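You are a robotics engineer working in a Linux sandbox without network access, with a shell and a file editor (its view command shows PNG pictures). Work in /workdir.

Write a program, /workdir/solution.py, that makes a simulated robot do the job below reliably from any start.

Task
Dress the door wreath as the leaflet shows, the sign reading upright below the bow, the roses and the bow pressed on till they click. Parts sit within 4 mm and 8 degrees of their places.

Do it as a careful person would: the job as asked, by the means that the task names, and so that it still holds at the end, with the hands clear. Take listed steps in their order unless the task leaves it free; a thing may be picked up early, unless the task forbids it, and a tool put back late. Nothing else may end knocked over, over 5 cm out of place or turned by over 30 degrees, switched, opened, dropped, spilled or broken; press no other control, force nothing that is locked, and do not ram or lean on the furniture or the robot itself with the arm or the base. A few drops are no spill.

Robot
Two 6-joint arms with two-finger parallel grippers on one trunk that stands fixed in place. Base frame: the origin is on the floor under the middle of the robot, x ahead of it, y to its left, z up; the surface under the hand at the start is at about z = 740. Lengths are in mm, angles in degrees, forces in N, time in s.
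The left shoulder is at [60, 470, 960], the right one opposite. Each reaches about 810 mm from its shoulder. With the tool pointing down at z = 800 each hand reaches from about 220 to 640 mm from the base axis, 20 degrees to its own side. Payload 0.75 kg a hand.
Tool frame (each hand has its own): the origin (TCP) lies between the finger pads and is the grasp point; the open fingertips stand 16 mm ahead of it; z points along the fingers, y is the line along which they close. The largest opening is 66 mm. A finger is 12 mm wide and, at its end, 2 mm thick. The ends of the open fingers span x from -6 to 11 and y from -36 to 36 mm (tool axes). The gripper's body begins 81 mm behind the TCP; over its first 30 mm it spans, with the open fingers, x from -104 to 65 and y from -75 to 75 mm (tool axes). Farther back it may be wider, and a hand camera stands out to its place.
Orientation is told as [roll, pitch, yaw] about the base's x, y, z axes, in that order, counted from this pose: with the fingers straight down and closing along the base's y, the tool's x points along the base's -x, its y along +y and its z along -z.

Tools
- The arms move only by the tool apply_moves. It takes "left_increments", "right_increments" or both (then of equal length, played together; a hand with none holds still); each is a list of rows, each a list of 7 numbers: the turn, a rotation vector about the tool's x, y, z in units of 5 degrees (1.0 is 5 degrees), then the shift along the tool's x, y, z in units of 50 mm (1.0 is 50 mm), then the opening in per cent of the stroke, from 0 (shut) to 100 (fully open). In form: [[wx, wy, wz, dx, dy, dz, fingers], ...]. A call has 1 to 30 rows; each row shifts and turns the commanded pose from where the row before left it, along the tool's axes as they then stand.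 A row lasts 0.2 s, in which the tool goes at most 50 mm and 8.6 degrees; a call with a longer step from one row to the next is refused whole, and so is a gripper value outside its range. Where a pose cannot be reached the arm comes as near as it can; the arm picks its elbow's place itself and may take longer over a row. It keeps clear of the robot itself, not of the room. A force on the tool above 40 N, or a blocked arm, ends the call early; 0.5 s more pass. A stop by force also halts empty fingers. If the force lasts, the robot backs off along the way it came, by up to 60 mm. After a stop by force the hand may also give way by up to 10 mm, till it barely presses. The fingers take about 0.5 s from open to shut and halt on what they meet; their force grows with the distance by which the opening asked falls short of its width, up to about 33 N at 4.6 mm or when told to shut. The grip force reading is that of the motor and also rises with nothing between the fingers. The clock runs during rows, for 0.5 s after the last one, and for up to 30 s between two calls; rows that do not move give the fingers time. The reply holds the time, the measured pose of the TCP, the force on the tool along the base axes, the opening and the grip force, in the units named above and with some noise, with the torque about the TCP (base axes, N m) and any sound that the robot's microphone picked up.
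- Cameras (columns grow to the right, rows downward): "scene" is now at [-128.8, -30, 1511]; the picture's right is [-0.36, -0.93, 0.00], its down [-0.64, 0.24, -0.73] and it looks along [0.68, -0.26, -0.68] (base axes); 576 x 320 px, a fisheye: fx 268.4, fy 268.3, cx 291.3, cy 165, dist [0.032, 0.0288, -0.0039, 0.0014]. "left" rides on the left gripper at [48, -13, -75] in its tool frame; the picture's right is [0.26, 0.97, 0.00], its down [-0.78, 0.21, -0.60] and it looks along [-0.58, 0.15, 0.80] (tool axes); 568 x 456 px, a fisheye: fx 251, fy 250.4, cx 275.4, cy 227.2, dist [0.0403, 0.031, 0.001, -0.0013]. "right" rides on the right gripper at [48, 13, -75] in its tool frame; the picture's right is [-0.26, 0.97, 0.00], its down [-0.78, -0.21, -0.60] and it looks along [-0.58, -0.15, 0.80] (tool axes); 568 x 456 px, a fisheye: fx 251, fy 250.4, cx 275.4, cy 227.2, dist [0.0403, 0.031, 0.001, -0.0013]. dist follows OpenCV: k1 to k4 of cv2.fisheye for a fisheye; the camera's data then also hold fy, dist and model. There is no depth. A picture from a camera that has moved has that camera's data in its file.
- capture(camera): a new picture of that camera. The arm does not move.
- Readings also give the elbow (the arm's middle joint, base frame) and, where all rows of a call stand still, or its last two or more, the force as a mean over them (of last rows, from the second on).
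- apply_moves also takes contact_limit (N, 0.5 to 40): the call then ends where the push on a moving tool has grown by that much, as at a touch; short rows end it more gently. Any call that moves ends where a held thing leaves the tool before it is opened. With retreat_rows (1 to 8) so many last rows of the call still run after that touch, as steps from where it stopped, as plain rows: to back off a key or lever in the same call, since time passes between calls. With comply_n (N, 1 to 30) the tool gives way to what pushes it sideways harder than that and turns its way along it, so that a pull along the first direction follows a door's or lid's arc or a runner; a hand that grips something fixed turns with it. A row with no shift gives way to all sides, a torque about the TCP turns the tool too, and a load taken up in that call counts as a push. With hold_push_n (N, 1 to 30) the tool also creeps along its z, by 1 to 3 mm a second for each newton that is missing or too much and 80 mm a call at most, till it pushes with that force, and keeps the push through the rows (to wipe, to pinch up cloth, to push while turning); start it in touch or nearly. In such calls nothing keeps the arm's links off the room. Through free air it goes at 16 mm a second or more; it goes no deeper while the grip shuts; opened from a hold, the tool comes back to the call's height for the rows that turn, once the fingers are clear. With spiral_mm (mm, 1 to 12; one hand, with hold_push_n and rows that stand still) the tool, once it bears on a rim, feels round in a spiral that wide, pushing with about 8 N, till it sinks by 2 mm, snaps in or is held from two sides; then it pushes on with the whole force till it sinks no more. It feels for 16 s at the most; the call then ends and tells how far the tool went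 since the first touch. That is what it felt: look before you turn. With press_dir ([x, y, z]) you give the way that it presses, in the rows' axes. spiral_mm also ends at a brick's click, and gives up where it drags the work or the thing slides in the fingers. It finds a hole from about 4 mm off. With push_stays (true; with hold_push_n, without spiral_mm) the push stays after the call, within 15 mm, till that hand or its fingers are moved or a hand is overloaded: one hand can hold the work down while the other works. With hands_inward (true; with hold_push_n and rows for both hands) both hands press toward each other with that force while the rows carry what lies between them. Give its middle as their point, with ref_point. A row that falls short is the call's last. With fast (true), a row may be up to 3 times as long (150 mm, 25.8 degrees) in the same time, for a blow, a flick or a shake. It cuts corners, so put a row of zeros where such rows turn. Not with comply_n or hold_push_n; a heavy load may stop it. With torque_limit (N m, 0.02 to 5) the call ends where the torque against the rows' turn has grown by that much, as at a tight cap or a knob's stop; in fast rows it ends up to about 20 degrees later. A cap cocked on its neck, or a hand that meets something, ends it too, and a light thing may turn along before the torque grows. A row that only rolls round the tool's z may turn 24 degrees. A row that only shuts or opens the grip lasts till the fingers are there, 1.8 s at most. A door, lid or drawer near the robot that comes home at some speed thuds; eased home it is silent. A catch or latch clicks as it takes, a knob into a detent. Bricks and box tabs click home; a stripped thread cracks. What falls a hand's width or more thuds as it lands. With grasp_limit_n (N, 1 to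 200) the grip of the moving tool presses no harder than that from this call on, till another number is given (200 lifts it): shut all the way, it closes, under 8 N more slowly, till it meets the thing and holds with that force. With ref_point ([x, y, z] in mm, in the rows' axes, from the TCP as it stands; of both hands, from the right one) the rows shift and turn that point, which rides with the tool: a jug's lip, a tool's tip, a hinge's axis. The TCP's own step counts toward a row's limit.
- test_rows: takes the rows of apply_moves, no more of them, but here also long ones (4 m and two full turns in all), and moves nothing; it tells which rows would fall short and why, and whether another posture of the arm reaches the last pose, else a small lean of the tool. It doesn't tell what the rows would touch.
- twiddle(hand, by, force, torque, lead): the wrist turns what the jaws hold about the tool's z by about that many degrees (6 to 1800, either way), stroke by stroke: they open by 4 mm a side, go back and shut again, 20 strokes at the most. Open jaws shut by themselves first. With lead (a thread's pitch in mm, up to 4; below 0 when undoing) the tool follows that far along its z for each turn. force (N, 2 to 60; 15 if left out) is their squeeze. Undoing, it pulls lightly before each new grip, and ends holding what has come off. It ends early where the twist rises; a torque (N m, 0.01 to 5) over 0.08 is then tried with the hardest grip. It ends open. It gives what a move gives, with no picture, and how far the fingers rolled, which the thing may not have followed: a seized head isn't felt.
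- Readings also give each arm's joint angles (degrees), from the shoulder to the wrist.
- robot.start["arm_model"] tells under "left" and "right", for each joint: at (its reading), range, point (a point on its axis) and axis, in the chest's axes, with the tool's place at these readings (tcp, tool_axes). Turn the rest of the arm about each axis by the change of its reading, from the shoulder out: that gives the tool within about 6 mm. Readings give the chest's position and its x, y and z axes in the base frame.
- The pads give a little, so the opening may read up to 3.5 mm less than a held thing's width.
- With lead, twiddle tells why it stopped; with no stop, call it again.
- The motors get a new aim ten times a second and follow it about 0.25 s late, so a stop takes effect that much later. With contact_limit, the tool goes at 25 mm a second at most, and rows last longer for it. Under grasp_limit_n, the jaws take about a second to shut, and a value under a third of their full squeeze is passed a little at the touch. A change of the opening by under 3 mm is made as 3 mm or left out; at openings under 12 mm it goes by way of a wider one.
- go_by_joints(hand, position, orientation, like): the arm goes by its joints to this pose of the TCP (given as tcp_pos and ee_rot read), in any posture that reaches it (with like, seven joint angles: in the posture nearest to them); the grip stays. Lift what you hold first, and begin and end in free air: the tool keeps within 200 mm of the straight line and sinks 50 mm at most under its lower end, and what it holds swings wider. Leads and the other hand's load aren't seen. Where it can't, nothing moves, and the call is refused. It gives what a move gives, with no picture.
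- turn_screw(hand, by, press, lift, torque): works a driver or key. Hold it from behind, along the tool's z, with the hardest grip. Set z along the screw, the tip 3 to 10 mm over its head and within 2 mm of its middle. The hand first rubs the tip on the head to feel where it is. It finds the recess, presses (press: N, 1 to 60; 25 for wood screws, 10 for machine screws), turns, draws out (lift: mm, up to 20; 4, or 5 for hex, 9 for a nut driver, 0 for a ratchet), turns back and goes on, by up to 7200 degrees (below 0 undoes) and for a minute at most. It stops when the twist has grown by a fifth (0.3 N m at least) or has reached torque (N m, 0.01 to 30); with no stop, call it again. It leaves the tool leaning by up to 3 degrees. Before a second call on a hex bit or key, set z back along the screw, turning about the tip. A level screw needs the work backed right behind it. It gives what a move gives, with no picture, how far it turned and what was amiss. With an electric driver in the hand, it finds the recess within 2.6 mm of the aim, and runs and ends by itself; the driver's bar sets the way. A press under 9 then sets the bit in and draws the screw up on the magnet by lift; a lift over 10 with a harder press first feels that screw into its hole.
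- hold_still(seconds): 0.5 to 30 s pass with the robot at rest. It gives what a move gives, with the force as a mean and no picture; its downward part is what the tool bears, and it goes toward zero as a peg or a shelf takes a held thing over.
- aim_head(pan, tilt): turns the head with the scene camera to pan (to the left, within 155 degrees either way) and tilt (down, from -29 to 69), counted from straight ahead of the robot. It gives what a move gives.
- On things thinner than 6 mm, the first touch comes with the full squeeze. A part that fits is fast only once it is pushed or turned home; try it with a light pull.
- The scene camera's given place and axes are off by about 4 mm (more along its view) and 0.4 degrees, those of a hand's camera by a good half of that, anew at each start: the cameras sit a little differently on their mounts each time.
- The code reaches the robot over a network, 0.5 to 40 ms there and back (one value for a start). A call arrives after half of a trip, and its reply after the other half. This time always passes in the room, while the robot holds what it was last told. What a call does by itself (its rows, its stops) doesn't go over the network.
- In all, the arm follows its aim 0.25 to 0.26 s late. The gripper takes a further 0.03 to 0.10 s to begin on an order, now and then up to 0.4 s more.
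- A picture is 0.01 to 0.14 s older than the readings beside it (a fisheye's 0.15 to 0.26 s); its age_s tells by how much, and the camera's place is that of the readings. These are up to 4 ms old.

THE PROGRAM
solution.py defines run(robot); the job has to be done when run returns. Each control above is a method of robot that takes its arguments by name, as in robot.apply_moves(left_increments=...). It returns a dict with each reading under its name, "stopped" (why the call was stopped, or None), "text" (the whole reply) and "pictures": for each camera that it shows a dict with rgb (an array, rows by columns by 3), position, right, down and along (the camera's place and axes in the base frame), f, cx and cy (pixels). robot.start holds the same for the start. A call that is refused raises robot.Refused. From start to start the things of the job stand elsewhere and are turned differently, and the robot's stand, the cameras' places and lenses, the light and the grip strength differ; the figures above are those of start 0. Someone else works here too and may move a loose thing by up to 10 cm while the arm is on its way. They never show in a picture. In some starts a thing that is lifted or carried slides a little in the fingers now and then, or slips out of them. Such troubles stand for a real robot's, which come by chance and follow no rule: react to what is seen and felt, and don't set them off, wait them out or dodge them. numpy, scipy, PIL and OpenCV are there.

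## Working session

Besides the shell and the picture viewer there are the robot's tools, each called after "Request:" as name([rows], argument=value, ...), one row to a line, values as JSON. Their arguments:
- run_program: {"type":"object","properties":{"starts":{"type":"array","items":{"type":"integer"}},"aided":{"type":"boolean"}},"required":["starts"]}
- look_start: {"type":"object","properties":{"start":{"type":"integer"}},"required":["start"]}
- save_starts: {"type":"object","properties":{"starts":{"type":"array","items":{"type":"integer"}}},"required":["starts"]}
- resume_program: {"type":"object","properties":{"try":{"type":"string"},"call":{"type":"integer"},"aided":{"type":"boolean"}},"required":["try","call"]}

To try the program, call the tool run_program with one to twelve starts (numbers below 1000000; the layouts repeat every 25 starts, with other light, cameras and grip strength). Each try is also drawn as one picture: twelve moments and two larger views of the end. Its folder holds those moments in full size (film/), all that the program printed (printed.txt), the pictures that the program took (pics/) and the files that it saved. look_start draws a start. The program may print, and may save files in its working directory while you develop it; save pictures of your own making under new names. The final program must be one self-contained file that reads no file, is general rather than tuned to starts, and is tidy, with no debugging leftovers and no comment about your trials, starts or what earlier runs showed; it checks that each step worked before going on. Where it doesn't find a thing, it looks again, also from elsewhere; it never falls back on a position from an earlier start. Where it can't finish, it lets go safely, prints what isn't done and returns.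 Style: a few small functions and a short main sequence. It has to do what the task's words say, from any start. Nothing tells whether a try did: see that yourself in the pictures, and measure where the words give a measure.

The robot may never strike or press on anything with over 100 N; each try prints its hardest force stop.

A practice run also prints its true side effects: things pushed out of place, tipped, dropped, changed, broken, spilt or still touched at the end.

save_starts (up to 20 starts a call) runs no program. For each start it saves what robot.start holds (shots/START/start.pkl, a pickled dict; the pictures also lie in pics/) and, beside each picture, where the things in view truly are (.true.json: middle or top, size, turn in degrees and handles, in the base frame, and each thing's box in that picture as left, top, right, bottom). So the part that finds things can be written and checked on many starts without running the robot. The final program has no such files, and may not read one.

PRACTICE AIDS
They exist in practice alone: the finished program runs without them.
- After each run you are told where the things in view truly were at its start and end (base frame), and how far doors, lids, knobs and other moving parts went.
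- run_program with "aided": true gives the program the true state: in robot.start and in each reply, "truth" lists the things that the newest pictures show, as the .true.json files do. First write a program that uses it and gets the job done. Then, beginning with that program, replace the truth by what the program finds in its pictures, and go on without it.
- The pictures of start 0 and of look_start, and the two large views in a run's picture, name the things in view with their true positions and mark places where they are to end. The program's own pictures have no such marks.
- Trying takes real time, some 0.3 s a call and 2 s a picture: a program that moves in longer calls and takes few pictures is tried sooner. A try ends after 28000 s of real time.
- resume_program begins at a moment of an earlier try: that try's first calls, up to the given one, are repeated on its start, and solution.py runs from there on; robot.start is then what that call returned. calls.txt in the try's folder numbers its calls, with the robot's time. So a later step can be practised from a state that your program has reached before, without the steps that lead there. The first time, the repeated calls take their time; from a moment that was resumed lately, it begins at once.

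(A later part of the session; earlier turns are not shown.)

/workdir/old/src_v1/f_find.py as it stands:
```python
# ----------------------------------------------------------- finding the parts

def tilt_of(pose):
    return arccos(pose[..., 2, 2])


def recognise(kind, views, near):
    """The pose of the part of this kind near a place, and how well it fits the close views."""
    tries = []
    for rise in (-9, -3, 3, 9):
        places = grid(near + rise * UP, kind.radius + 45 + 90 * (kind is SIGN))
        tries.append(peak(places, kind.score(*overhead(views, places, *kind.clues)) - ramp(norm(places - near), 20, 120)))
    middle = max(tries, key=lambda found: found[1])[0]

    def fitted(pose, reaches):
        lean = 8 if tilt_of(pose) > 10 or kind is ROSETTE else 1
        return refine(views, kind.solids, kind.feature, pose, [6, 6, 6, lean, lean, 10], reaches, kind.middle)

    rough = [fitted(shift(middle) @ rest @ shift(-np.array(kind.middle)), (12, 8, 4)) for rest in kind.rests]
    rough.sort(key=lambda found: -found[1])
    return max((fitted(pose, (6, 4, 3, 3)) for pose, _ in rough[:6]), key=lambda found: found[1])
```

```bash
cd /workdir; ls; ls dev dev/src tmp | head -120; wc -l dev/src/*.py; cat dev/src/a_base.py dev/src/b_view.py
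```

```text
__pycache__
dev
old
pics
runs
shots
solution.py
start0
tmp
dev:
aid.py
cal1.py
cal2.py
cal3.py
e1.py
e10.py
e11.py
e12.py
e2.py
e3.py
e4.py
e5.py
e6.py
e7.py
e8.py
e9.py
edge.py
fing.py
fing2.py
fr1.py
fr2.py
fr3.py
fr4.py
geo.py
head0.py
leaf.py
lib.py
mk.sh
mont.py
n.sh
plot.py
show.py
src
t1.py
t2.py
truths.py
view.py

dev/src:
a_base.py
b_view.py
c_fit.py
d_kinds.py
e_ring.py
f_find.py
g_plan.py
h_bench.py
i_moves.py
j_main.py
x_log.py

tmp:
H0.pkl
H13.pkl
H16.pkl
H21.pkl
H3.pkl
H5.pkl
H8.pkl
R.pkl
a.png
b.png
c1.py
cal1.pkl
det.py
f1.py
f2.py
h0.py
h1.py
h2.py
hl.py
m2.py
models.py
p1.py
s0.png
s1.png
t.py
t2.py
v1.py
v2.py
  250 dev/src/a_base.py
  160 dev/src/b_view.py
   82 dev/src/c_fit.py
  115 dev/src/d_kinds.py
   99 dev/src/e_ring.py
   85 dev/src/f_find.py
  110 dev/src/g_plan.py
  153 dev/src/h_bench.py
  201 dev/src/i_moves.py
  100 dev/src/j_main.py
   62 dev/src/x_log.py
 1417 total
"""Dress the door wreath: find each part with the hand cameras and set it on its peg, in the leaflet's order."""
from copy import copy
from dataclasses import dataclass
from itertools import chain

import cv2
import numpy as np
from scipy.optimize import least_squares
from scipy.spatial.transform import Rotation

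TABLE, BOARD, DISC, PEG_TOP, SAFE = 740.0, 749.0, 775.0, 796.0, 895.0
UP = np.array([0.0, 0.0, 1.0])


class Trouble(Exception):
    """A step that did not work out."""


# ---------------------------------------------------------------- geometry
# Poses are 4x4 matrices in mm; most of these helpers also take stacks of them.

def turn(axis, degrees):
    """Pose that turns about the x, y or z axis."""
    c, s = np.cos(np.radians(degrees)), np.sin(np.radians(degrees))
    i, j = {"x": (1, 2), "y": (2, 0), "z": (0, 1)}[axis]
    pose = np.zeros(np.shape(c) + (4, 4)) + np.eye(4)
    pose[..., i, i], pose[..., i, j], pose[..., j, i], pose[..., j, j] = c, -s, s, c
    return pose


def shift(vector, rotvec=None):
    """Pose from a position and an optional rotation vector in degrees."""
    pose = np.zeros(np.shape(vector)[:-1] + (4, 4)) + np.eye(4)
    pose[..., :3, 3] = vector
    if rotvec is not None:
        pose[:3, :3] = cv2.Rodrigues(np.radians(np.asarray(rotvec, float)))[0]
    return pose


def apply(pose, points):
    offset = pose[..., None, :3, 3] if pose.ndim > 2 and np.ndim(points) > 1 else pose[..., :3, 3]
    return np.asarray(points, float) @ np.swapaxes(pose[..., :3, :3], -1, -2) + offset


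def inverse(pose):
    return np.linalg.inv(pose)


def rotvec(pose):
    return Rotation.from_matrix(pose[:3, :3]).as_rotvec(degrees=True)


def norm(vector):
    return np.sqrt(np.einsum("...i,...i", vector, vector))


def ramp(value, low, high):
    return np.clip((value - low) / (high - low), 0, 1)


def arccos(value):
    return np.degrees(np.arccos(np.clip(value, -1, 1)))


def wrap(degrees, period=360):
    return (degrees + period / 2) % period - period / 2


def bearing(vector):
    return np.degrees(np.arctan2(vector[..., 1], vector[..., 0]))


def heading(degrees):
    return turn("z", degrees)[..., :3, 0]


def leaning(position, azimuth, tilt):
    """Tool pose with the fingers leaning from straight down toward an azimuth."""
    return shift(position) @ turn("z", azimuth) @ turn("y", 180 - tilt)


def lathe(profile, sides=24):
    """Points of a solid of revolution given as (radius, height) pairs."""
    return np.concatenate([radius * heading(np.arange(sides) * 360 / sides) + height * UP for radius, height in profile])


def box(xs, ys, zs):
    return np.array([(x, y, z) for x in xs for y in ys for z in zs], float)


# -------------------------------------------------------------------- arms

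UPPER_ARM, KINK = np.hypot(60, 300), np.degrees(np.arctan2(60, 300))
LOW = np.array([-170, -100, 24, -170, 12, -172])
HIGH = np.array([170, 68, 170, 170, 122, 172])
SLACK = np.array([0.09, 0.82, 0.3, 0.05, 0.05, 0.05])  # degrees by which friction holds a joint back
DROOP = np.array([0.0, -0.7, 0.1, 0.0, -0.2, 0.0])  # degrees by which a joint is led against gravity
STIFFNESS = np.array([1, 4.5, 3.8, np.inf, 1.5, np.inf])  # N m per degree


class Arm:
    """One arm: kinematics with calibrated errors, and moves that make up for joint friction."""

    def __init__(self, robot, name):
        self.robot, self.name = robot, name
        self.side = 1 if name == "right" else -1
        self.shoulder = np.array([60.0, -470.0 * self.side, 960.0])
        self.errors, self.base = np.zeros(15), np.eye(4)
        self.way, self.opening, self.clicked = np.zeros(6), 100.0, False
        self.load, self.held = None, None  # the kind of part in the fingers and its pose in the tool's frame
        self.read(robot.start)
        self.sent = self.forward(self.joints)
        self.mount = inverse(self.sent) @ camera_pose(robot.start["pictures"][name])

    def forward(self, q):
        pose = shift(self.shoulder) @ turn("z", self.side * q[0]) @ turn("y", q[1]) @ shift([60, 0, 300])
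        pose = pose @ turn("y", q[2]) @ shift([0, 0, 300]) @ turn("z", self.side * q[3])
        return pose @ turn("y", q[4]) @ turn("z", self.side * q[5]) @ shift([0, 0, 200])

    def backward(self, pose):
        """Joint angles of a pose; the elbow comes out straight where it is too far away."""
        wrist = pose[..., :3, 3] - 200 * pose[..., :3, 2] - self.shoulder
        span, azimuth = np.minimum(norm(wrist), UPPER_ARM + 300), bearing(wrist)
        elbow = arccos((span ** 2 - UPPER_ARM ** 2 - 300 ** 2) / (600 * UPPER_ARM)) + KINK
        lift = arccos((span ** 2 + UPPER_ARM ** 2 - 300 ** 2) / (2 * span * UPPER_ARM))
        lean = arccos(wrist[..., 2] / norm(wrist)) - lift - KINK
        hand = turn("y", -lean - elbow) @ turn("z", -azimuth) @ pose
        roll, pitch, spin = bearing(hand[..., 2]), arccos(hand[..., 2, 2]), bearing(hand[..., 2, :2] * [-1, 1])
        return np.stack([self.side * azimuth, lean, elbow, self.side * roll, pitch, self.side * spin], -1)

    def offsets(self, q, errors):
        """True minus read joint angles: encoder offsets and sag under gravity."""
        upper, fore, hand = (np.sin(np.radians(q[..., links].sum(-1) + kink))
                             for links, kink in (([1], KINK), ([1, 2], 0), ([1, 2, 4], 0)))
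        sag = np.stack([upper + 0.6 * fore - 1.3, fore - 1, hand], -1) * errors[12:]
        return errors[:6] + sag @ np.eye(6)[[1, 2, 4]]

    def tool(self, q=None, errors=None):
        """True tool pose at read joint angles."""
        q, errors = self.joints if q is None else q, self.errors if errors is None else errors
        return self.base @ self.forward(q + self.offsets(q, errors))

    def eye(self, q, errors):
        """True pose of the hand camera at read joint angles."""
        return self.tool(q, errors) @ shift(errors[6:9]) @ self.mount @ shift([0, 0, 0], errors[9:12])

    def solve(self, pose):
        """Joint readings at which the tool truly has this pose."""
        q = self.backward(inverse(self.base) @ pose)
        return q - self.offsets(q, self.errors)

    def margin(self, pose):
        """Degrees that are left to the nearest joint limit; below zero the pose is out of reach."""
        q = self.solve(pose)
        return np.minimum(q - LOW, HIGH - q).min(-1)

    def read(self, reply):
        roll, pitch, yaw = reply[self.name + "_ee_rot"]
        pose = shift(reply[self.name + "_tcp_pos"]) @ turn("z", yaw) @ turn("y", pitch) @ turn("x", roll) @ turn("y", 180)
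        self.joints, self.width = self.backward(pose), reply[self.name + "_gripper_width"]
        self.clicked |= "snap" in reply["text"]

    def send(self, commands, pace=40.0, rest=0, **options):
        """Play commanded joint angles at no more than pace mm a row, then some rows at rest."""
        rows = []
        for command in commands:
            last = self.backward(self.sent)
            poses = [self.forward(q) for q in np.linspace(last, command, 5)]
            steps = [inverse(a) @ b for a, b in zip(poses, poses[1:])]
            length = 4 * max(max(norm(step[:3, 3]) / (pace if rows else 45), norm(rotvec(step)) / 7.5) for step in steps)
            for q in np.linspace(last, command, int(length) + 2)[1:]:
                step, self.sent = inverse(self.sent) @ self.forward(q), self.forward(q)
                rows.append([*(rotvec(step) / 5).tolist(), *(step[:3, 3] / 50).tolist(), self.opening])
        rows += [[0, 0, 0, 0, 0, 0, self.opening]] * rest
        for first in range(0, len(rows), 30):
            reply = self.robot.apply_moves(**{self.name + "_increments": rows[first:first + 30]}, **options)
            self.read(reply)
            if reply["stopped"] or "out of reach" in reply["text"]:
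                self.sent, self.way = self.forward(self.joints + DROOP), np.zeros(6)
                raise Trouble(f"the {self.name} arm stopped short: {reply['stopped'] or 'out of reach'}")

    def follow(self, path, pace=40.0, free=True):
        """Go through joint angles, leading each joint by its friction."""
        path, commands = [self.joints, *path], []
        for here, there in zip(path, path[1:]):
            self.way = np.where(abs(there - here) > 0.04, np.sign(there - here), self.way)
            commands += [q + DROOP + SLACK * self.way for q in ([there] if commands else [here, there])]
        self.send(commands, pace)
        if free:
            self.sent = self.forward(commands[-1] + 0.8 * (self.joints - path[-1]))

    def line(self, pose, pace=15.0, free=True):
        """Go to a pose on a straight line; free tells that nothing is touched on the way."""
        start = self.tool()
        step = inverse(start) @ pose
        count = int(max(norm(step[:3, 3]) / 15, norm(rotvec(step)) / 5)) + 1
        shares = np.arange(1, count + 1) / count
        self.follow([self.solve(start @ shift(step[:3, 3] * f, rotvec(step) * f)) for f in shares], pace, free)

    def settle(self, pose, point, within=0.8):
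        """Correct until a point of the tool is where the pose puts it; height counts less."""
        for _ in range(8):
            if norm((apply(self.tool(), point) - apply(pose, point)) * [1, 1, 0.4]) < within:
                break
            self.follow([self.solve(pose)], 5)

    def press(self, pose, force):
        """Lead the joints beyond a pose by what it takes to push straight down with a force."""
        q = self.solve(pose)
        levers = np.array([self.forward(q + step)[2, 3] - self.forward(q)[2, 3] for step in np.eye(6) * np.degrees(1e-3)])
        self.send([q + DROOP + SLACK * self.way - force * levers / STIFFNESS], rest=1)

    def raised(self, pose, height=SAFE):
        """The pose at a height that clears the table, drawn in where the arm is too short for it."""
        pose = shift(UP * max(0, height - pose[2, 3])) @ pose
        inward = heading(bearing(self.shoulder - pose[:3, 3]))
        while self.solve(pose)[2] < LOW[2] + 1:
            pose = shift(inward * 3) @ pose
        return pose

    def travel(self, pose):
        """Go to a pose by way of the free air above the table."""
        if self.tool()[2, 3] < SAFE - 10:
            self.line(self.raised(self.tool()), 25)
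        path = np.linspace(self.joints, self.solve(self.raised(pose)), 9)[1:]
        self.follow([self.solve(self.raised(self.tool(q), SAFE - 10)) for q in path])
        if pose[2, 3] < SAFE:
            self.line(pose, 25)

    def home(self):
        azimuth = -12 * self.side
        pose = leaning(self.shoulder + 380 * heading(azimuth) + 20 * UP, azimuth, 0)
        if norm(self.tool()[:3, 3] - pose[:3, 3]) > 20:
            self.travel(pose)

    def fingers(self, width, **options):
        self.opening = float(np.clip(width / 0.66, 0, 100))
        self.send([], rest=1, **options)
        self.send([], rest=2, **options)

    def look(self):
        """A picture from the hand's camera; it also tells how a load now lies in the fingers."""
        self.send([], rest=1)
        view = View(self.robot.capture(camera=self.name)["pictures"][self.name], self)
        if self.load:
            self.held = in_hand(view, self.load, self.held)
            view.hide(view.tool @ self.held, self.load.solids, 4)
        return view


# ---------------------------------------------------------------- pictures

CELL = 3  # mm that a cell of an overhead image spans
FINGER = [[(x, y, z) for x, z, thick in corners for y in (0, thick)] for corners in (
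    [(11, 16, 2.5), (-1, 16, 2.5), (24, -44, 20), (-11, -63, 24), (24, -63, 24)],
    [(24, -44, 20), (34, -54, 23), (34, -64, 23), (30, -81, 26), (-14, -81, 26), (-11, -63, 24)])]


def finger_solids(width, steps=7):
    """The fingers at an opening, as convex point sets in the tool frame."""
    blend = np.linspace(0, 1, steps)[:, None, None, None]
    solids = [(np.array(part) + [0, width / 2, 0]) * [1, side, 1] for part in FINGER for side in (-1, 1)]
    return [np.unique((solid[:, None] * blend + solid[None] * (1 - blend)).reshape(-1, 3), axis=0) for solid in solids]


def camera_pose(picture):
    pose = shift(picture["position"])
    pose[:3, :3] = Rotation.from_matrix(np.transpose([picture["right"], picture["down"], picture["along"]])).as_matrix()
    return pose


def blur(image, sigma):
    return cv2.GaussianBlur(image.astype(np.float32), (0, 0), sigma)


def sample(image, pixels):
    return cv2.remap(image, np.array(pixels, np.float32, ndmin=3), None, cv2.INTER_LINEAR)


class View:
    """A picture with its lens, the place that it was taken from, and the pixels that nothing hides."""

    def __init__(self, picture, arm=None):
        self.focus, self.centre = np.array([picture["f"], picture["fy"]]), np.array([picture["cx"], picture["cy"]])
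        self.dist, self.pose = picture["dist"], camera_pose(picture)
        self.colour, self.layers = blur(picture["rgb"] / 255, 0.6), {}
        rows, columns = np.indices(self.colour.shape[:2])
        self.clear = (np.hypot(columns - self.centre[0], rows - self.centre[1]) < 1.12 * self.focus[0]).astype(np.float32)
        self.clear[:3], self.clear[-3:], self.clear[:, :3], self.clear[:, -3:] = 0, 0, 0, 0
        if arm:
            self.joints = arm.backward(self.pose @ inverse(arm.mount))
            self.tool, self.pose = arm.tool(self.joints), arm.eye(self.joints, arm.errors)
            self.hide(self.tool, finger_solids(arm.width), 6)

    def layer(self, feature):
        """The image that a feature function makes of the picture."""
        if feature not in self.layers:
            self.layers[feature] = feature(self.colour).astype(np.float32)
        return self.layers[feature]

    def hide(self, pose, solids, margin):
        """Leave the pixels of convex solids out of what is measured."""
        for solid in solids:
            hull = cv2.convexHull(np.clip(self.project(apply(pose, solid)), -2000, 2000).astype(np.int32))
            cv2.fillConvexPoly(self.clear, hull, 0)
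            cv2.polylines(self.clear, [hull], True, 0, 2 * margin)

    def lens(self, local):
        """Pixels of points in the camera's frame."""
        radius = np.maximum(norm(local[..., :2]), 1e-9)
        angle = np.arctan2(radius, local[..., 2])
        bent = angle * np.polyval([*self.dist[::-1], 1], angle ** 2)
        return self.centre + self.focus * local[..., :2] * (bent / radius)[..., None]

    def project(self, points):
        return self.lens(apply(inverse(self.pose), points))


def redness(colour):
    red, green, blue = cv2.split(colour)
    return ramp((red - np.maximum(green, blue)) / (red + 0.03), 0.4, 0.6)


def greenness(colour):
    red, green, blue = cv2.split(colour)
    return ramp((green - np.maximum(red, blue)) / (green + 0.06), 0.04, 0.14)


def goldness(colour):
    red, green, blue = cv2.split(colour)
    return ramp((green - blue) / (green + 0.03), 0.3, 0.55) * (red > green)


def warmth(colour):
    red, green, blue = cv2.split(colour)
    return ramp((red - blue) / (red + 0.03), 0.1, 0.25) * (green > blue)


def greyness(colour):
    return 1 - ramp((colour.max(2) - colour.min(2)) / (colour.max(2) + 0.03), 0.1, 0.45)


def whiteness(colour):
    return colour.min(2) ** 2


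def trimming(colour):
    """White or red, as the pegs, the sign and the roses are on the green ring."""
    return np.maximum(whiteness(colour), redness(colour))


def ink(colour):
    """Crimson, as the sign's lettering is."""
    red, green, blue = cv2.split(colour)
    return ramp((red - 2 * green + blue) / (red + 0.03), 0.05, 0.25)


def novelty(colour):
    """How much each pixel stands out from the smooth board or table around it."""
    root = np.sqrt(colour)
    return ramp(norm(root - cv2.medianBlur((root * 255).astype(np.uint8), 17) / 255), 0.02, 0.07)


def petals(colour):
    """Grey and finely figured, as the white roses are."""
    figured = cv2.morphologyEx(novelty(colour).astype(np.float32), cv2.MORPH_CLOSE, np.ones((7, 7)))
    return figured * (0.4 + 0.6 * greyness(colour)) * (1 - redness(colour))


def ribbon(colour):
    """Golden and finely figured, as the bow is."""
    return (0.7 * goldness(colour) + 0.3 * warmth(colour)) * (0.3 + 0.7 * novelty(colour))


def grid(centre, half, step=CELL):
    """Places on the level of the centre."""
    x, y = np.meshgrid(*(np.arange(-h, h + step / 2, step) for h in np.broadcast_to(half, 2)), indexing="ij")
    return np.dstack([x, y, 0 * x]) + centre


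def overhead(views, places, *features):
    """Each feature's mean at the places over the views that show them; near views count more."""
    total, weights = np.zeros((len(features),) + places.shape[:2]), 0.05
    for view in views:
        pixels = view.project(places)
        weight = sample(view.clear, pixels) * np.minimum((350 / norm(places - view.pose[:3, 3])) ** 3, 1)
        total, weights = total + [weight * sample(view.layer(feature), pixels) for feature in features], weights + weight
    return total / weights


def mean_over(image, kernel):
    return cv2.filter2D(image, -1, kernel / kernel.sum(), borderType=cv2.BORDER_CONSTANT)


def around(image, outer, inner=0):
    """Mean of an overhead image over a disc or a ring around each cell."""
    radius = norm(grid([0, 0, 0], outer // CELL * CELL))
    return mean_over(image, (radius <= outer) & (radius >= inner))


def oblong(image, half, yaw):
    """Mean of an overhead image over a turned rectangle around each cell."""
    places = apply(turn("z", -yaw), grid([0, 0, 0], norm(half) // CELL * CELL))
    return mean_over(image, (abs(places[..., :2]) <= half).all(2))


def peak(places, score):
    return places.reshape(-1, 3)[score.argmax()], score.max()
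```

```bash
cd /workdir; cat dev/src/c_fit.py dev/src/d_kinds.py
```

```text
# ----------------------------------------------------------- outline fitting

ROUGH = 0.03


def outline(project, solids, spacing=3.0):
    """Points on the outline of a union of convex solids, their outward normals in the picture, and their solids."""
    hulls = []
    for solid, pixels in zip(solids, np.split(project(np.concatenate(solids)), np.cumsum([len(s) for s in solids]))):
        order = cv2.convexHull(pixels.astype(np.float32), returnPoints=False)[:, 0]
        order = np.append(order, order[0])
        sides = np.diff(pixels[order], axis=0)
        lengths = norm(sides) + 1e-9
        along, outward = np.append(0, np.cumsum(lengths)), sides[:, ::-1] * [1, -1] / lengths[:, None]
        stops = np.arange(0, along[-1], spacing)
        side = np.searchsorted(along, stops, "right") - 1
        share = ((stops - along[side]) / lengths[side])[:, None]
        hulls.append((solid[order[side]] * (1 - share) + solid[order[side + 1]] * share, outward[side],
                      pixels[order[side]] + sides[side] * share, outward, (pixels[order[:-1]] * outward).sum(1)))
    points, normals, pixels = (np.concatenate([hull[k] for hull in hulls]) for k in range(3))
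    free = np.all([((pixels + 1.5 * normals) @ outward.T - levels).max(1) > 0.5 for *_, outward, levels in hulls], 0)
    return points[free], normals[free], np.repeat(range(len(hulls)), [len(hull[0]) for hull in hulls])[free]


def edges(view, feature, pixels, normals, reach):
    """How far along each normal the thing seems to end, and how sure that is.

    Its edge is a change of colour with calm beyond it, or one at which the thing's feature falls."""
    steps = np.arange(-reach - 3, reach + 8)
    lines = pixels[:, None] + normals[:, None] * steps[:, None]
    colour, inside = sample(view.layer(np.sqrt), lines), sample(view.layer(feature), lines)
    change, at = norm(colour[:, 2:] - colour[:, :-2]), np.arange(2 * reach + 1) + 2
    before, peak, after = (change[:, at + k] for k in (-1, 0, 1))
    beyond = np.mean([change[:, at + k] for k in (3, 4, 5, 6)], 0)
    fall = ramp(inside[:, at - 1] - inside[:, at + 3], -0.15, 0.35)
    sure = (peak >= before) * (peak > after) * (peak / (peak + 0.04 + 3 * beyond) + peak / (peak + 0.04) * fall) / 2 * ramp(fall, -0.1, 0.2)
    best = np.arange(len(pixels)), np.argmax(sure * np.exp(-0.5 * (steps[at + 1] / reach) ** 2), 1)
    between = 0.5 * (before - after)[best] / np.minimum((before - 2 * peak + after)[best], -1e-6)
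    return best[1] - reach + np.clip(between, -0.5, 0.5), sure[best]


def fit(views, solids, feature, place, sigma, reaches, start=None):
    """Parameters that lay the solids' outline on the edges in the views, and how well it then lies.

    place(parameters, view) is the pose of the solids in the camera's frame; sigma is each parameter's spread.
    The outline of a thick solid is only roughly known, so it counts less, the more so from close by."""
    sigma, rough = np.array(sigma, float), ROUGH * np.array([np.ptp(solid, axis=0).min() for solid in solids])
    x = 0 * sigma if start is None else start
    for reach in reaches:
        rows = [np.zeros((0, len(x) + len(views) + 3))]
        for view, bias in zip(views, 0.3 * np.eye(len(views))):
            pose = place(x, view)
            points, normals, owners = outline(lambda p: view.lens(apply(pose, p)), solids)
            pixels, *moved = view.lens(apply(np.array([pose] + [place(x + step, view) for step in np.diag(sigma) / 100]), points))
            slopes = 100 * ((moved - pixels) * normals).sum(2).T
            doubt = 3 * rough[owners] ** 2 * (view.focus[0] / norm(apply(pose, points))) ** 3
            found = np.c_[slopes, np.tile(bias, (len(pixels), 1)), np.transpose(edges(view, feature, pixels, normals, reach)), doubt]
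            rows.append(found[sample(view.clear, pixels)[0] > 0.9])
        rows = np.concatenate(rows)
        slope, (miss, sure, doubt) = rows[:, :-3], rows[:, -3:].T
        pull, left = np.r_[-x / sigma, np.zeros(len(views))], miss
        for scale in (1, 0.5, 0.3, 0.3):
            trust = sure ** 2 / (0.5 + doubt / 2) / (1 + left ** 2 / ((scale * reach) ** 2 + doubt / 8))
            step = np.linalg.solve(slope.T @ (slope * trust[:, None]) + np.eye(len(pull)), slope.T @ (trust * miss) + pull)
            left = miss - slope @ step
        x = x + step[:len(x)] * sigma
    return x, np.sum(sure * np.exp(-left ** 2 / (6 + doubt / 8))) / (len(left) + 15)


def refine(views, solids, feature, pose, sigma, reaches=(8, 5, 3, 3), frame=None):
    """The pose, shifted along and turned about the axes of a frame, that fits the views best, and how well."""
    frame = shift(pose[:3, 3]) if frame is None else frame
    eyes, local = {view: inverse(view.pose) @ frame for view in views}, inverse(frame) @ pose
    x, score = fit(views, solids, feature, lambda x, view: eyes[view] @ shift(x[:3], x[3:]) @ local, sigma, reaches)
    return frame @ shift(x[:3], x[3:]) @ local, score


def best(tries):
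    """The try with the highest score, which is its last item."""
    return max(tries, key=lambda found: found[-1])


# ------------------------------------------------------------------- parts
# A part's frame lies at the foot of its hole, with x toward the top of the wreath.

PEGS = 100 * heading(45 * np.arange(8))
PEG_NAMES = ("top", "top left", "left", "bottom left", "bottom", "bottom right", "right", "top right")


def peg_solids(covered=0.0):
    """What shows of a peg under parts of that thickness."""
    shank = [lathe([(3.2, covered), (3.2, 10)], 12)] if covered < 10 else []
    return shank + [lathe([(2.1, 10), (2.1, 17), (1.1, 20)], 12)] + ([] if covered else [lathe([(9.2, 0), (9.2, -1.2)])])


def rose_solids(wide, high):
    bloom = lathe([(9.3, 10), (18.3, 13.9), (23.5, 21.8), (26.2, 32), (25.4, 39), (14.9, 42.2)])
    return [bloom * [wide, wide, high], lathe([(6.5, 0), (6.5, 10)], 12)]


def rosette_solids():
    half = np.array([(7, 3, 2.4), (14, 9, 4.5), (22, 12.4, 6.3), (30, 12.3, 6.8), (38, 8.3, 5.6), (44.7, 0, 3.4)])
    return [apply(turn("z", 72 * k - 90), np.r_[half, half * [1, -1, 1]]) for k in range(5)] + [lathe([(8, 0), (8, 10)], 16)]


def bow_solids():
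    angle = np.arange(12) * np.pi / 6
    out, up = np.sin(angle / 2), np.sin(angle)
    half = [np.concatenate([apply(turn("z", swing), np.c_[length * out, side * (5 + 3.5 * out), 18.3 + height * up])
                            for side in (-1, 1)]) for swing, length, height in ((73, 40.4, 7), (102.2, 34.6, 8.1))]
    half.append(np.array([(-5, 0, 18.6), (-4, 7, 18.6), (-37, 25, 9.7), (-44, 10, 10.3)]))
    return half + [solid * [1, -1, 1] for solid in half] + [lathe([(4, 17), (6.5, 22), (4, 28)], 8), lathe([(6.5, 0), (6.5, 14)], 12)]


def loop_solids():
    return [lathe([(7.8, 0), (7.8, 10.4)], 16), box((6, 26), (-3.6, 3.6), (0, 3)), lathe([(23.6, 0.2), (23.6, 2.2)], 32) + [47, 0, 0]]


def wire_score(figured):
    return 2 * (around(figured, 25, 19) - around(figured, 14) - around(figured, 38, 30))


def plate_score(figured, grey, crimson):
    plate = figured + grey
    shape = np.max([oblong(plate, (21, 114), yaw) - oblong(plate, (39, 132), yaw) for yaw in range(0, 180, 6)], 0)
    return 2 * shape * ramp(around(crimson, 21), 0, 0.12)


def rests(*tilts):
    """Ways to lie: for each tilt, given as (degrees, toward, step of yaw, period of yaw), all its yaws."""
    return [turn("z", yaw + toward) @ turn("y", tilt) @ turn("z", -toward)
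            for tilt, toward, step, period in tilts for yaw in range(0, period, step)]


@dataclass(eq=False)
class Kind:
    """What the parts of one sort have in common."""
    name: str
    solids: list  # its shape, as convex point sets
    feature: callable  # what tells it from its background
    bulk: list  # (x, y, radius, top) of upright cylinders that hold it
    grip: float  # height at which the finger tips hold it
    width: float  # its width there
    seats: tuple = ()  # the pegs that each part goes on
    middle: tuple = (0, 0, 0)  # the point at which it is spotted
    radius: float = 0  # about how far it reaches from there
    clues: tuple = ()  # features whose overhead images go into score
    score: callable = None
    rests: tuple = ()  # orientations in which it may lie
    period: int = 360  # degrees after which it looks the same
    spins: tuple = tuple(range(0, 360, 6))  # directions in which the hand may lean over it
    play: int = 0  # degrees by which closing fingers may straighten it
    clicks: bool = False


ROSETTE = Kind("leaf rosette", rosette_solids(), greenness, [(0, 0, 42, 6), (0, 0, 8, 10)], grip=5.5, width=15,
               seats=((5,), (7,), (3,), (1,)), middle=(0, 0, 5), radius=42, clues=(greenness,),
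               score=lambda green: around(green, 36), rests=rests((0, 0, 12, 72)), period=72)
SIGN = Kind("sign", [box((-20, 20), (-112, 112), (0.8, 4.5))], greyness, [(0, y, 23, 5) for y in range(-96, 97, 32)],
            grip=-3, width=39, seats=((2, 6),), middle=(0, 0, 4), radius=110, clues=(novelty, greyness, ink),
            score=plate_score, rests=rests((0, 0, 6, 180)), spins=(90, 270))
LOOP = Kind("hanging loop", loop_solids(), novelty, [(0, 0, 8, 10), (47, 0, 25, 3)], grip=4.5, width=15,
            seats=((0,),), middle=(47, 0, 2), radius=30, clues=(novelty,), score=wire_score, rests=rests((0, 0, 15, 360)))
RED = Kind("red rose", rose_solids(1, 1), redness, [(0, 0, 27, 43)], grip=19, width=51,
           seats=((1,), (3,), (7,), (5,)), middle=(0, 0, 25), radius=27, clues=(redness,), score=lambda red: around(red, 21),
           rests=rests((0, 0, 1, 1), (56, 0, 30, 360)), period=6, clicks=True)
WHITE = Kind("white rose", rose_solids(0.87, 0.965), petals, [(0, 0, 24, 41)], grip=18, width=44,
             seats=((2,), (4,), (6,)), middle=(0, 0, 24), radius=24, clues=(petals,),
             score=lambda grey: around(grey, 19) - 0.5 * around(grey, 42, 32), rests=RED.rests, period=6, clicks=True)
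BOW = Kind("bow", bow_solids(), goldness, [(-4, 0, 43, 27)], grip=19.5, width=14,
           seats=((0,),), middle=(-6, 0, 16), radius=42, clues=(ribbon,), score=lambda gold: 1.5 * around(gold, 27),
           rests=rests((0, 0, 20, 360), (46, 0, 20, 360), (30, 105, 20, 360), (30, -105, 20, 360)),
           spins=(90, 270), play=30, clicks=True)
PEG = Kind("peg", peg_solids(), whiteness, [], grip=12.5, width=4.5)
LEAFLET_ORDER = (ROSETTE, SIGN, LOOP, RED, WHITE, BOW)


def seat_on_ring(kind, pegs):
    return shift(PEGS[list(pegs)].mean(0) + 11.5 * kind.clicks * UP)


def middle_of(kind, pose):
    return apply(pose, kind.middle)


def cylinders(parts):
    """(x, y, radius, top) of upright cylinders that hold these (kind, pose)."""
    rows = [[*apply(pose, (x, y, top / 2))[:2], radius, apply(pose, lathe([(0, top), (radius, top / 2)]) + [x, y, 0])[:, 2].max()]
            for kind, pose in parts for x, y, radius, top in kind.bulk]
    return np.reshape(rows, (-1, 4))


def gaps(places, obstacles):
    """Level distance from each place to the nearest cylinder."""
    return (norm(places[..., None, :2] - obstacles[:, :2]) - obstacles[:, 2]).min(-1, initial=np.inf)
```

```bash
cd /workdir; cat dev/src/e_ring.py dev/src/f_find.py dev/src/g_plan.py
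```

```text
# -------------------------------------------------------------------- ring

ERROR_SIGMA = [1.5, 1, 1, 3, 2, 3, 2, 2, 2, 0.3, 0.3, 0.3, 0.3, 0.3, 0.3]


def ring_centre(views, near, half):
    """Middle of the best ring of leaves on the table, and how much of it shows."""
    places = grid([*near[:2], 770], half)
    green, = overhead(views, places, greenness)
    score = around(green, 122, 78) - 0.5 * around(green, 55)
    return peak(places + (DISC - 770) * UP, score)


def spot_pegs(view, near):
    """Bearings and pixels of the white peg discs, found without trusting the camera's pose."""
    centre = ring_centre([view], near, 190)[0] + UP
    places = grid(centre, 150, 1.5)
    white, clear = (sample(image, view.project(places)) for image in (view.colour.min(2), view.clear))
    spots = (blur(white, 3) - blur(white, 9)) * (blur(clear, 4) > 0.97) * (abs(norm(places - centre) - 100) < 18)
    peaks = places[(spots == cv2.dilate(spots, np.ones((21, 21)))) & (spots > 0.45 * spots.max())]
    angles = bearing(peaks - centre)
    regular = abs(wrap(angles - peg_phase(angles), 45)) < 9
    return angles[regular], view.project(peaks[regular])


def peg_phase(angles):
    return np.degrees(np.angle(np.exp(8j * np.radians(angles)).sum())) / 8


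def calibrate(arm, views, near):
    """The arm's errors and the bare ring's pose that agree best with the views, and each view's agreement."""
    spots = [spot_pegs(view, near) for view in views]
    yaw = peg_phase(np.concatenate([angles for angles, _ in spots]))
    sigma, solids = np.r_[6, 6, 10, ERROR_SIGMA], [solid + peg for peg in PEGS for solid in peg_solids()]

    def ring(x):
        return shift(near + [x[0], x[1], 0]) @ turn("z", yaw + x[2])

    def place(x, view):
        return inverse(arm.eye(view.joints, x[3:])) @ ring(x)

    def cost(x):
        misses = [view.lens(apply(place(x, view), PEGS[np.rint((angles - yaw) / 45).astype(int) % 8] + UP)) - pixels
                  for view, (angles, pixels) in zip(views, spots)]
        return np.r_[np.concatenate(misses).ravel() / 2, x / sigma]

    x = least_squares(cost, least_squares(cost, 0 * sigma, loss="soft_l1").x, loss="cauchy").x
    x, _ = fit(views, solids, whiteness, place, sigma, (4, 3, 2, 2), x)
    return x[3:], ring(x), [fit([view], solids, whiteness, lambda _, v: place(x, v), [1], [2])[1] for view in views]


def viewpoint(arm, target, azimuth, tilt, distance, sight=(-0.33, 0.1, 0.94), lowest=855):
    """A reachable tool pose from which the hand camera sees a target along a line of sight, or None."""
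    pose = leaning([0, 0, 0], azimuth, tilt)
    ray = pose[:3, :3] @ (np.array(sight) * [1, -arm.side, 1])
    poses = shift(target - np.outer(distance + np.arange(0, 250, 10), ray) - pose[:3, :3] @ arm.mount[:3, 3]) @ pose
    return next(iter(poses[(poses[:, 2, 3] >= lowest) & (arm.margin(poses) > 0)]), None)


def ring_views(arm, centre):
    """Pictures of the ring from postures that differ enough to tell the joints' errors apart."""
    views, toward = [], bearing(centre - arm.shoulder)
    for swing, tilt, spin, aside, distance in [(0, 10, 0, 0, 300), (-45, 20, -10, -40, 220), (-35, 35, 25, 30, 180),
                                               (0, 35, -30, 0, 170), (35, 35, -20, -30, 180), (45, 20, 10, 40, 220),
                                               (25, 5, 20, 0, 200), (-25, 5, -20, 0, 200), (0, 25, 0, 0, 150)]:
        for short in range(0, 200, 30):
            target = centre + aside * heading(toward + 90) - short * heading(toward)
            pose = viewpoint(arm, target, toward + swing, tilt, distance)
            if pose is not None and arm.margin(pose @ turn("z", spin)) > 0:
                arm.travel(pose @ turn("z", spin))
                views.append(arm.look())
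                break
    return views


def views_of(arm, targets, distance, **sight):
    """A picture of each (target, swing, tilt); the hand swings less, or stays short of it, where it must."""
    views = []
    for target, swing, tilt in targets:
        toward = bearing(target - arm.shoulder)
        poses = (viewpoint(arm, target - short * heading(toward), toward + swing * share, tilt + 12 * (1 - share), distance, **sight)
                 for short in range(0, 200, 25) for share in (1, 0.6))
        pose = next((pose for pose in poses if pose is not None), None)
        if pose is not None:
            arm.travel(pose)
            views.append(arm.look())
    return views


def survey_views(arm, middle):
    """Pictures of the arm's half of the table, taken past the finger tips."""
    stops = [(-140, 420, 5), (110, 400, 15), (110, 220, 15), (-140, 230, 5), (-120, 30, 10), (80, 30, 20)]
    return views_of(arm, [(middle + [x, -arm.side * y, 0], 0, tilt) for x, y, tilt in stops], 290, sight=(-0.12, 0, 1))


def close_views(arm, target, distance=150):
    return views_of(arm, [(target, swing, tilt) for swing, tilt in ((-40, 20), (40, 20), (0, 5))], distance)


# ----------------------------------------------------------- finding the parts

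BOARD_HALF = np.array([180, 400])
SURE, FAINT = 0.42, 0.25  # scores of a fit or a sighting


def tilt_of(pose):
    return arccos(pose[..., 2, 2])


def yaw_of(pose):
    return bearing(pose[..., :2, 0] + pose[..., 1::-1, 1] * [1, -1])


def levelled(pose, point=(0, 0, 0)):
    """The pose set upright about one of its points."""
    return shift(apply(pose, point)) @ turn("z", yaw_of(pose)) @ shift(-np.array(point))


def find_board(views, near):
    places = grid([*near[:2], BOARD], (330, 560))
    wood, = overhead(views, places, warmth)
    yaw, middle, _ = best((yaw, *peak(places, oblong(wood, BOARD_HALF, yaw) - 0.6 * oblong(wood, BOARD_HALF + 30, yaw)))
                          for yaw in range(-15, 16, 3))
    top = box(*np.outer(BOARD_HALF, (-1, 1)), (0,))
    return refine(views, [top], warmth, shift(middle) @ turn("z", yaw), [6, 6, 0.01, 0.01, 0.01, 2], (10, 6, 4))[0]


def fitted(kind, views, pose, reaches=(6, 4, 3, 3), spread=6):
    """The pose of a part, refined from a guess, and how well it fits."""
    lean = 1 if kind.clicks and tilt_of(pose) < 10 else 5
    return refine(views, kind.solids, kind.feature, pose, [spread] * 3 + [lean, lean, 1.6 * spread], reaches,
                  shift(middle_of(kind, pose)))


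def in_hand(view, kind, held):
    """The pose of a held part in the tool's frame; it may have slid or turned between the pads."""
    frame = view.tool @ shift([5, 0, 8])
    roll = 0.7 if kind is SIGN else 3
    tries = []
    for slide, swing in [(0, 0), (-6, 0), (6, 0), (0, -15), (0, 15)]:
        guess = frame @ shift([0, 0, slide], [0, swing, 0]) @ inverse(frame) @ view.tool @ held
        tries.append(refine([view], kind.solids, kind.feature, guess, [2, 0.7, 2, roll, 4, roll], (10, 6, 4, 3), frame))
        if tries[0][1] > SURE:
            break
    pose, score = best([(tries[0][0], tries[0][1] + 0.05)] + tries[1:])
    TRACE("in_hand", kind.name, [round(t[1], 2) for t in tries], (inverse(view.tool) @ pose - held)[:3, 3], rotvec(inverse(view.tool) @ pose @ inverse(held)), draw=([view], kind, pose))
    return inverse(view.tool) @ pose if score > FAINT else held


def right_way_up(views, sign):
    """The sign's pose with the bulk of its lettering, the small letters, in its lower half."""
    writing, = overhead(views, apply(sign, grid([0, 0, 4.5], (14, 70), 1)), ink)
    return sign if writing[:10].mean() > writing[-10:].mean() else sign @ turn("z", 180)


def recognise(kind, views, near):
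    """The pose of the part of this kind near a place, and how well it fits the close views."""
    levels = [grid(near + rise * UP, 2 * kind.radius + 30) for rise in (-9, -3, 3, 9)]
    middle, clue = best(peak(places, kind.score(*overhead(views, places, *kind.clues)) - ramp(norm(places - near), 20, 120))
                        for places in levels)
    rough = [fitted(kind, views, shift(middle) @ rest @ shift(-np.array(kind.middle)), (12, 8, 4)) for rest in kind.rests]
    pose, score = best(fitted(kind, views, pose) for pose, _ in sorted(rough, key=lambda found: -found[1])[:6])
    if kind.clicks and tilt_of(pose) < (15 if kind is BOW else 30):
        pose, score = fitted(kind, views, levelled(pose, kind.middle))
    return right_way_up(views, pose) if kind is SIGN else pose, min(score, clue)


def spot(views, region, weight, missing, known):
    """(kind, rough pose, score) of what looks like the missing parts; the places of other parts count less."""
    sightings, known = [], list(known)
    for kind in filter(missing.get, (RED, ROSETTE, SIGN, BOW, WHITE, LOOP)):
        places = region + (kind.middle[2] - 2 + 10 * (kind is SIGN)) * UP
        score = weight(kind, places) * kind.score(*overhead(views, places, *kind.clues))
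        for other, pose in known:
            taken = gaps(places, cylinders([(other, pose)])) < 15
            score = np.where(taken, 0 if other is kind else np.minimum(score, FAINT + 0.05 * score), score)
        for count in range(missing[kind] + 2):
            place, value = peak(places, score)
            score = score * (norm(places - place) > 1.5 * kind.radius)
            sightings.append((kind, shift(place - kind.middle), value if count < missing[kind] else min(value, SURE)))
        known += [(kind, pose) for other, pose, value in sightings if other is kind and value > SURE]
    return [sighting for sighting in sightings if sighting[2] > FAINT]


# ---------------------------------------------------------------- planning

SPINS, TILTS, HOVER = np.arange(0, 360, 6), np.arange(-90, 91, 5), 32
EASY, HARD = 3, 16  # strains up to which a move is easy, and from which it is not tried


def grasps(kind):
    """Tool poses in a part's frame, by the direction and the amount of the hand's lean."""
    deep = 13 * (kind.width > 40)
    points = np.c_[5 + 0.12 * np.clip(TILTS, -45, 45) * (not deep), 0 * TILTS, 16 - deep + 0 * TILTS]
    return leaning((kind.grip + deep) * UP, SPINS[:, None], TILTS) @ shift(-points)


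def opening(kind):
    return min(kind.width + 20, 66)


def hand_points(width):
    """Points that outline the fingers, the camera and the gripper's body."""
    rim = [(x, y, z) for x in (-104, -60, -20, 20, 65) for y in range(-75, 76, 25) for z in (-81, -111)
           if abs(y) == 75 or x in (-104, 65) or z == -81]
    return np.concatenate(finger_solids(width, 4)[:2] + [box((24, 34), (-width / 2 - 23, width / 2 + 23), (-54,)), rim])


def floor(board, points):
    return np.where((abs(apply(inverse(board), points)[..., :2]) < BOARD_HALF).all(-1), BOARD, TABLE)


def strain(bench, arm, kind, poses, obstacles):
    """How awkward each tool pose is; infinite where it is out of reach or the hand would hit something."""
    margin = np.minimum(arm.margin(poses), arm.margin(shift(HOVER * UP) @ poses) + 3)
    cost, near = np.full(margin.shape, np.inf), (margin > 0.5) & (poses[..., 2, 2] < -0.5)
    points, q = apply(poses[near], hand_points(opening(kind))), arm.solve(poses[near])
    gap = np.full(len(points), 30.0)
    for x, y, radius, top in obstacles:
        gap = np.minimum(gap, np.maximum(np.hypot(points[..., 0] - x, points[..., 1] - y) - radius, points[..., 2] - top).min(1))
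    low = (points[..., 2] - floor(bench.board, points)).min(1)
    x, y, z = np.moveaxis(apply(inverse(bench.board), points), -1, 0)
    beyond = np.maximum(np.minimum(x - 190 - z / 3, 330 - abs(y)), np.minimum(y - 430, 70 - z)).max(1, initial=0)
    cost[near] = (4 * np.exp(-margin[near] / 8) + 8 * np.exp(-margin[near] / 1.5) + np.exp(-(q[:, 4] - 12) / 12)
                  + (q[:, 3] / 110) ** 2 + (q[:, 5] / 160) ** 2 + np.minimum(beyond / 15, 3)
                  + np.where((gap > -1) & (low > -1), 6 * np.exp(-gap / 4) + 2 * np.exp(-low / 3), np.inf))
    return cost


def table(bench, arm, kind, pose):
    """Strain of every grasp of a part at a pose."""
    cost, allowed = np.full((len(SPINS), len(TILTS)), np.inf), np.isin(SPINS, kind.spins)
    cost[allowed] = strain(bench, arm, kind, pose @ grasps(kind)[allowed], bench.obstacles(kind, pose))
    return cost + ((TILTS - 30) / 70) ** 2


def onward(bench, arm, kind, goal):
    """Strain of every grasp at a goal, with the part in whichever of its like turns is easiest."""
    cost = table(bench, arm, kind, goal)
    return np.min([np.roll(cost, angle // 6, 0) for angle in range(0, 360, kind.period)], 0)


def plays(bench, kind, pose):
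    """(pose, cost) of the ways in which the fingers may come at a part: askew where it gives, higher where it lies flat."""
    pose = shift(UP * max(0, floor(bench.board, pose[:3, 3]) + 1 - apply(pose, kind.grip * UP)[2])) @ pose
    angles = range(-kind.play, kind.play + 1, 10)
    return [(pose @ shift(kind.grip * UP, [0, a, b]) @ shift(-kind.grip * UP), (a * a + b * b) / 150) for a in angles for b in angles]


def best_grasp(bench, kind, pose, goals):
    """(arm, tool pose in the part's frame, grasp, strain) of the easiest way to take a part to one of the (goal, cost)."""
    options = [(None, None, None, np.inf)]
    for arm in bench.arms:
        takings = [(aim, table(bench, arm, kind, aim) + extra) for aim, extra in plays(bench, kind, pose)]
        if min(cost.min() for _, cost in takings) < HARD:
            bringing = np.min([onward(bench, arm, kind, goal) + extra for goal, extra in goals], 0)
            for aim, cost in takings:
                grasp = grasps(kind).reshape(-1, 4, 4)[(cost + bringing).argmin()]
                options.append((arm, inverse(pose) @ aim @ grasp, grasp, (cost + bringing).min()))
    return min(options, key=lambda option: option[-1])


def best_goal(bench, arm, goals):
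    """(index, turn about its axis, strain) of the goal that is easiest for the part as it lies in the fingers."""
    turns = turn("z", np.arange(0, 360, arm.load.period))
    costs = np.array([strain(bench, arm, arm.load, goal @ turns @ inverse(arm.held), bench.obstacles(arm.load, goal)) + extra
                      for goal, extra in goals])
    index, like = np.unravel_index(costs.argmin(), costs.shape)
    return index, turns[like], costs.min()


def resting_places(bench, kind, attitude, near, keep_off=()):
    """Poses on free patches of the board, near a place, for a part in an attitude and turned in various ways."""
    places = apply(bench.board, grid([0, 0, 0], BOARD_HALF - kind.radius // 2 - 20, 10)).reshape(-1, 3)
    room = gaps(places, np.r_[bench.obstacles(), np.reshape(keep_off, (-1, 4))]) - kind.radius - 25 * (kind is LOOP)
    cost, poses = np.where(room > 8, norm(places - near) - 3 * np.minimum(room, 30), np.inf), []
    lowest = apply(attitude, np.concatenate(kind.solids))[:, 2].min()
    centred = shift(-middle_of(kind, attitude) * [1, 1, 0] - lowest * UP) @ attitude
    for _ in range(5):
        if np.isfinite(cost.min()):
            place = places[cost.argmin()]
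            poses += list(shift(place) @ turn("z", np.arange(0, 360 if tilt_of(attitude) > 10 else kind.period, 30)) @ centred)
            cost[norm(places - place) < 70] = np.inf
    return poses


def stopovers(bench, kind, attitude, seat):
    """(resting place, cost of going on from there to a seat)."""
    near = np.array([330, seat[1, 3] / 3, BOARD])
    bringing = [onward(bench, arm, kind, seat) for arm in bench.arms]
    return [(pose, 2 + min(8, *((table(bench, arm, kind, pose) + cost).min() / 2 for arm, cost in zip(bench.arms, bringing))))
            for pose in resting_places(bench, kind, attitude, near)]
```

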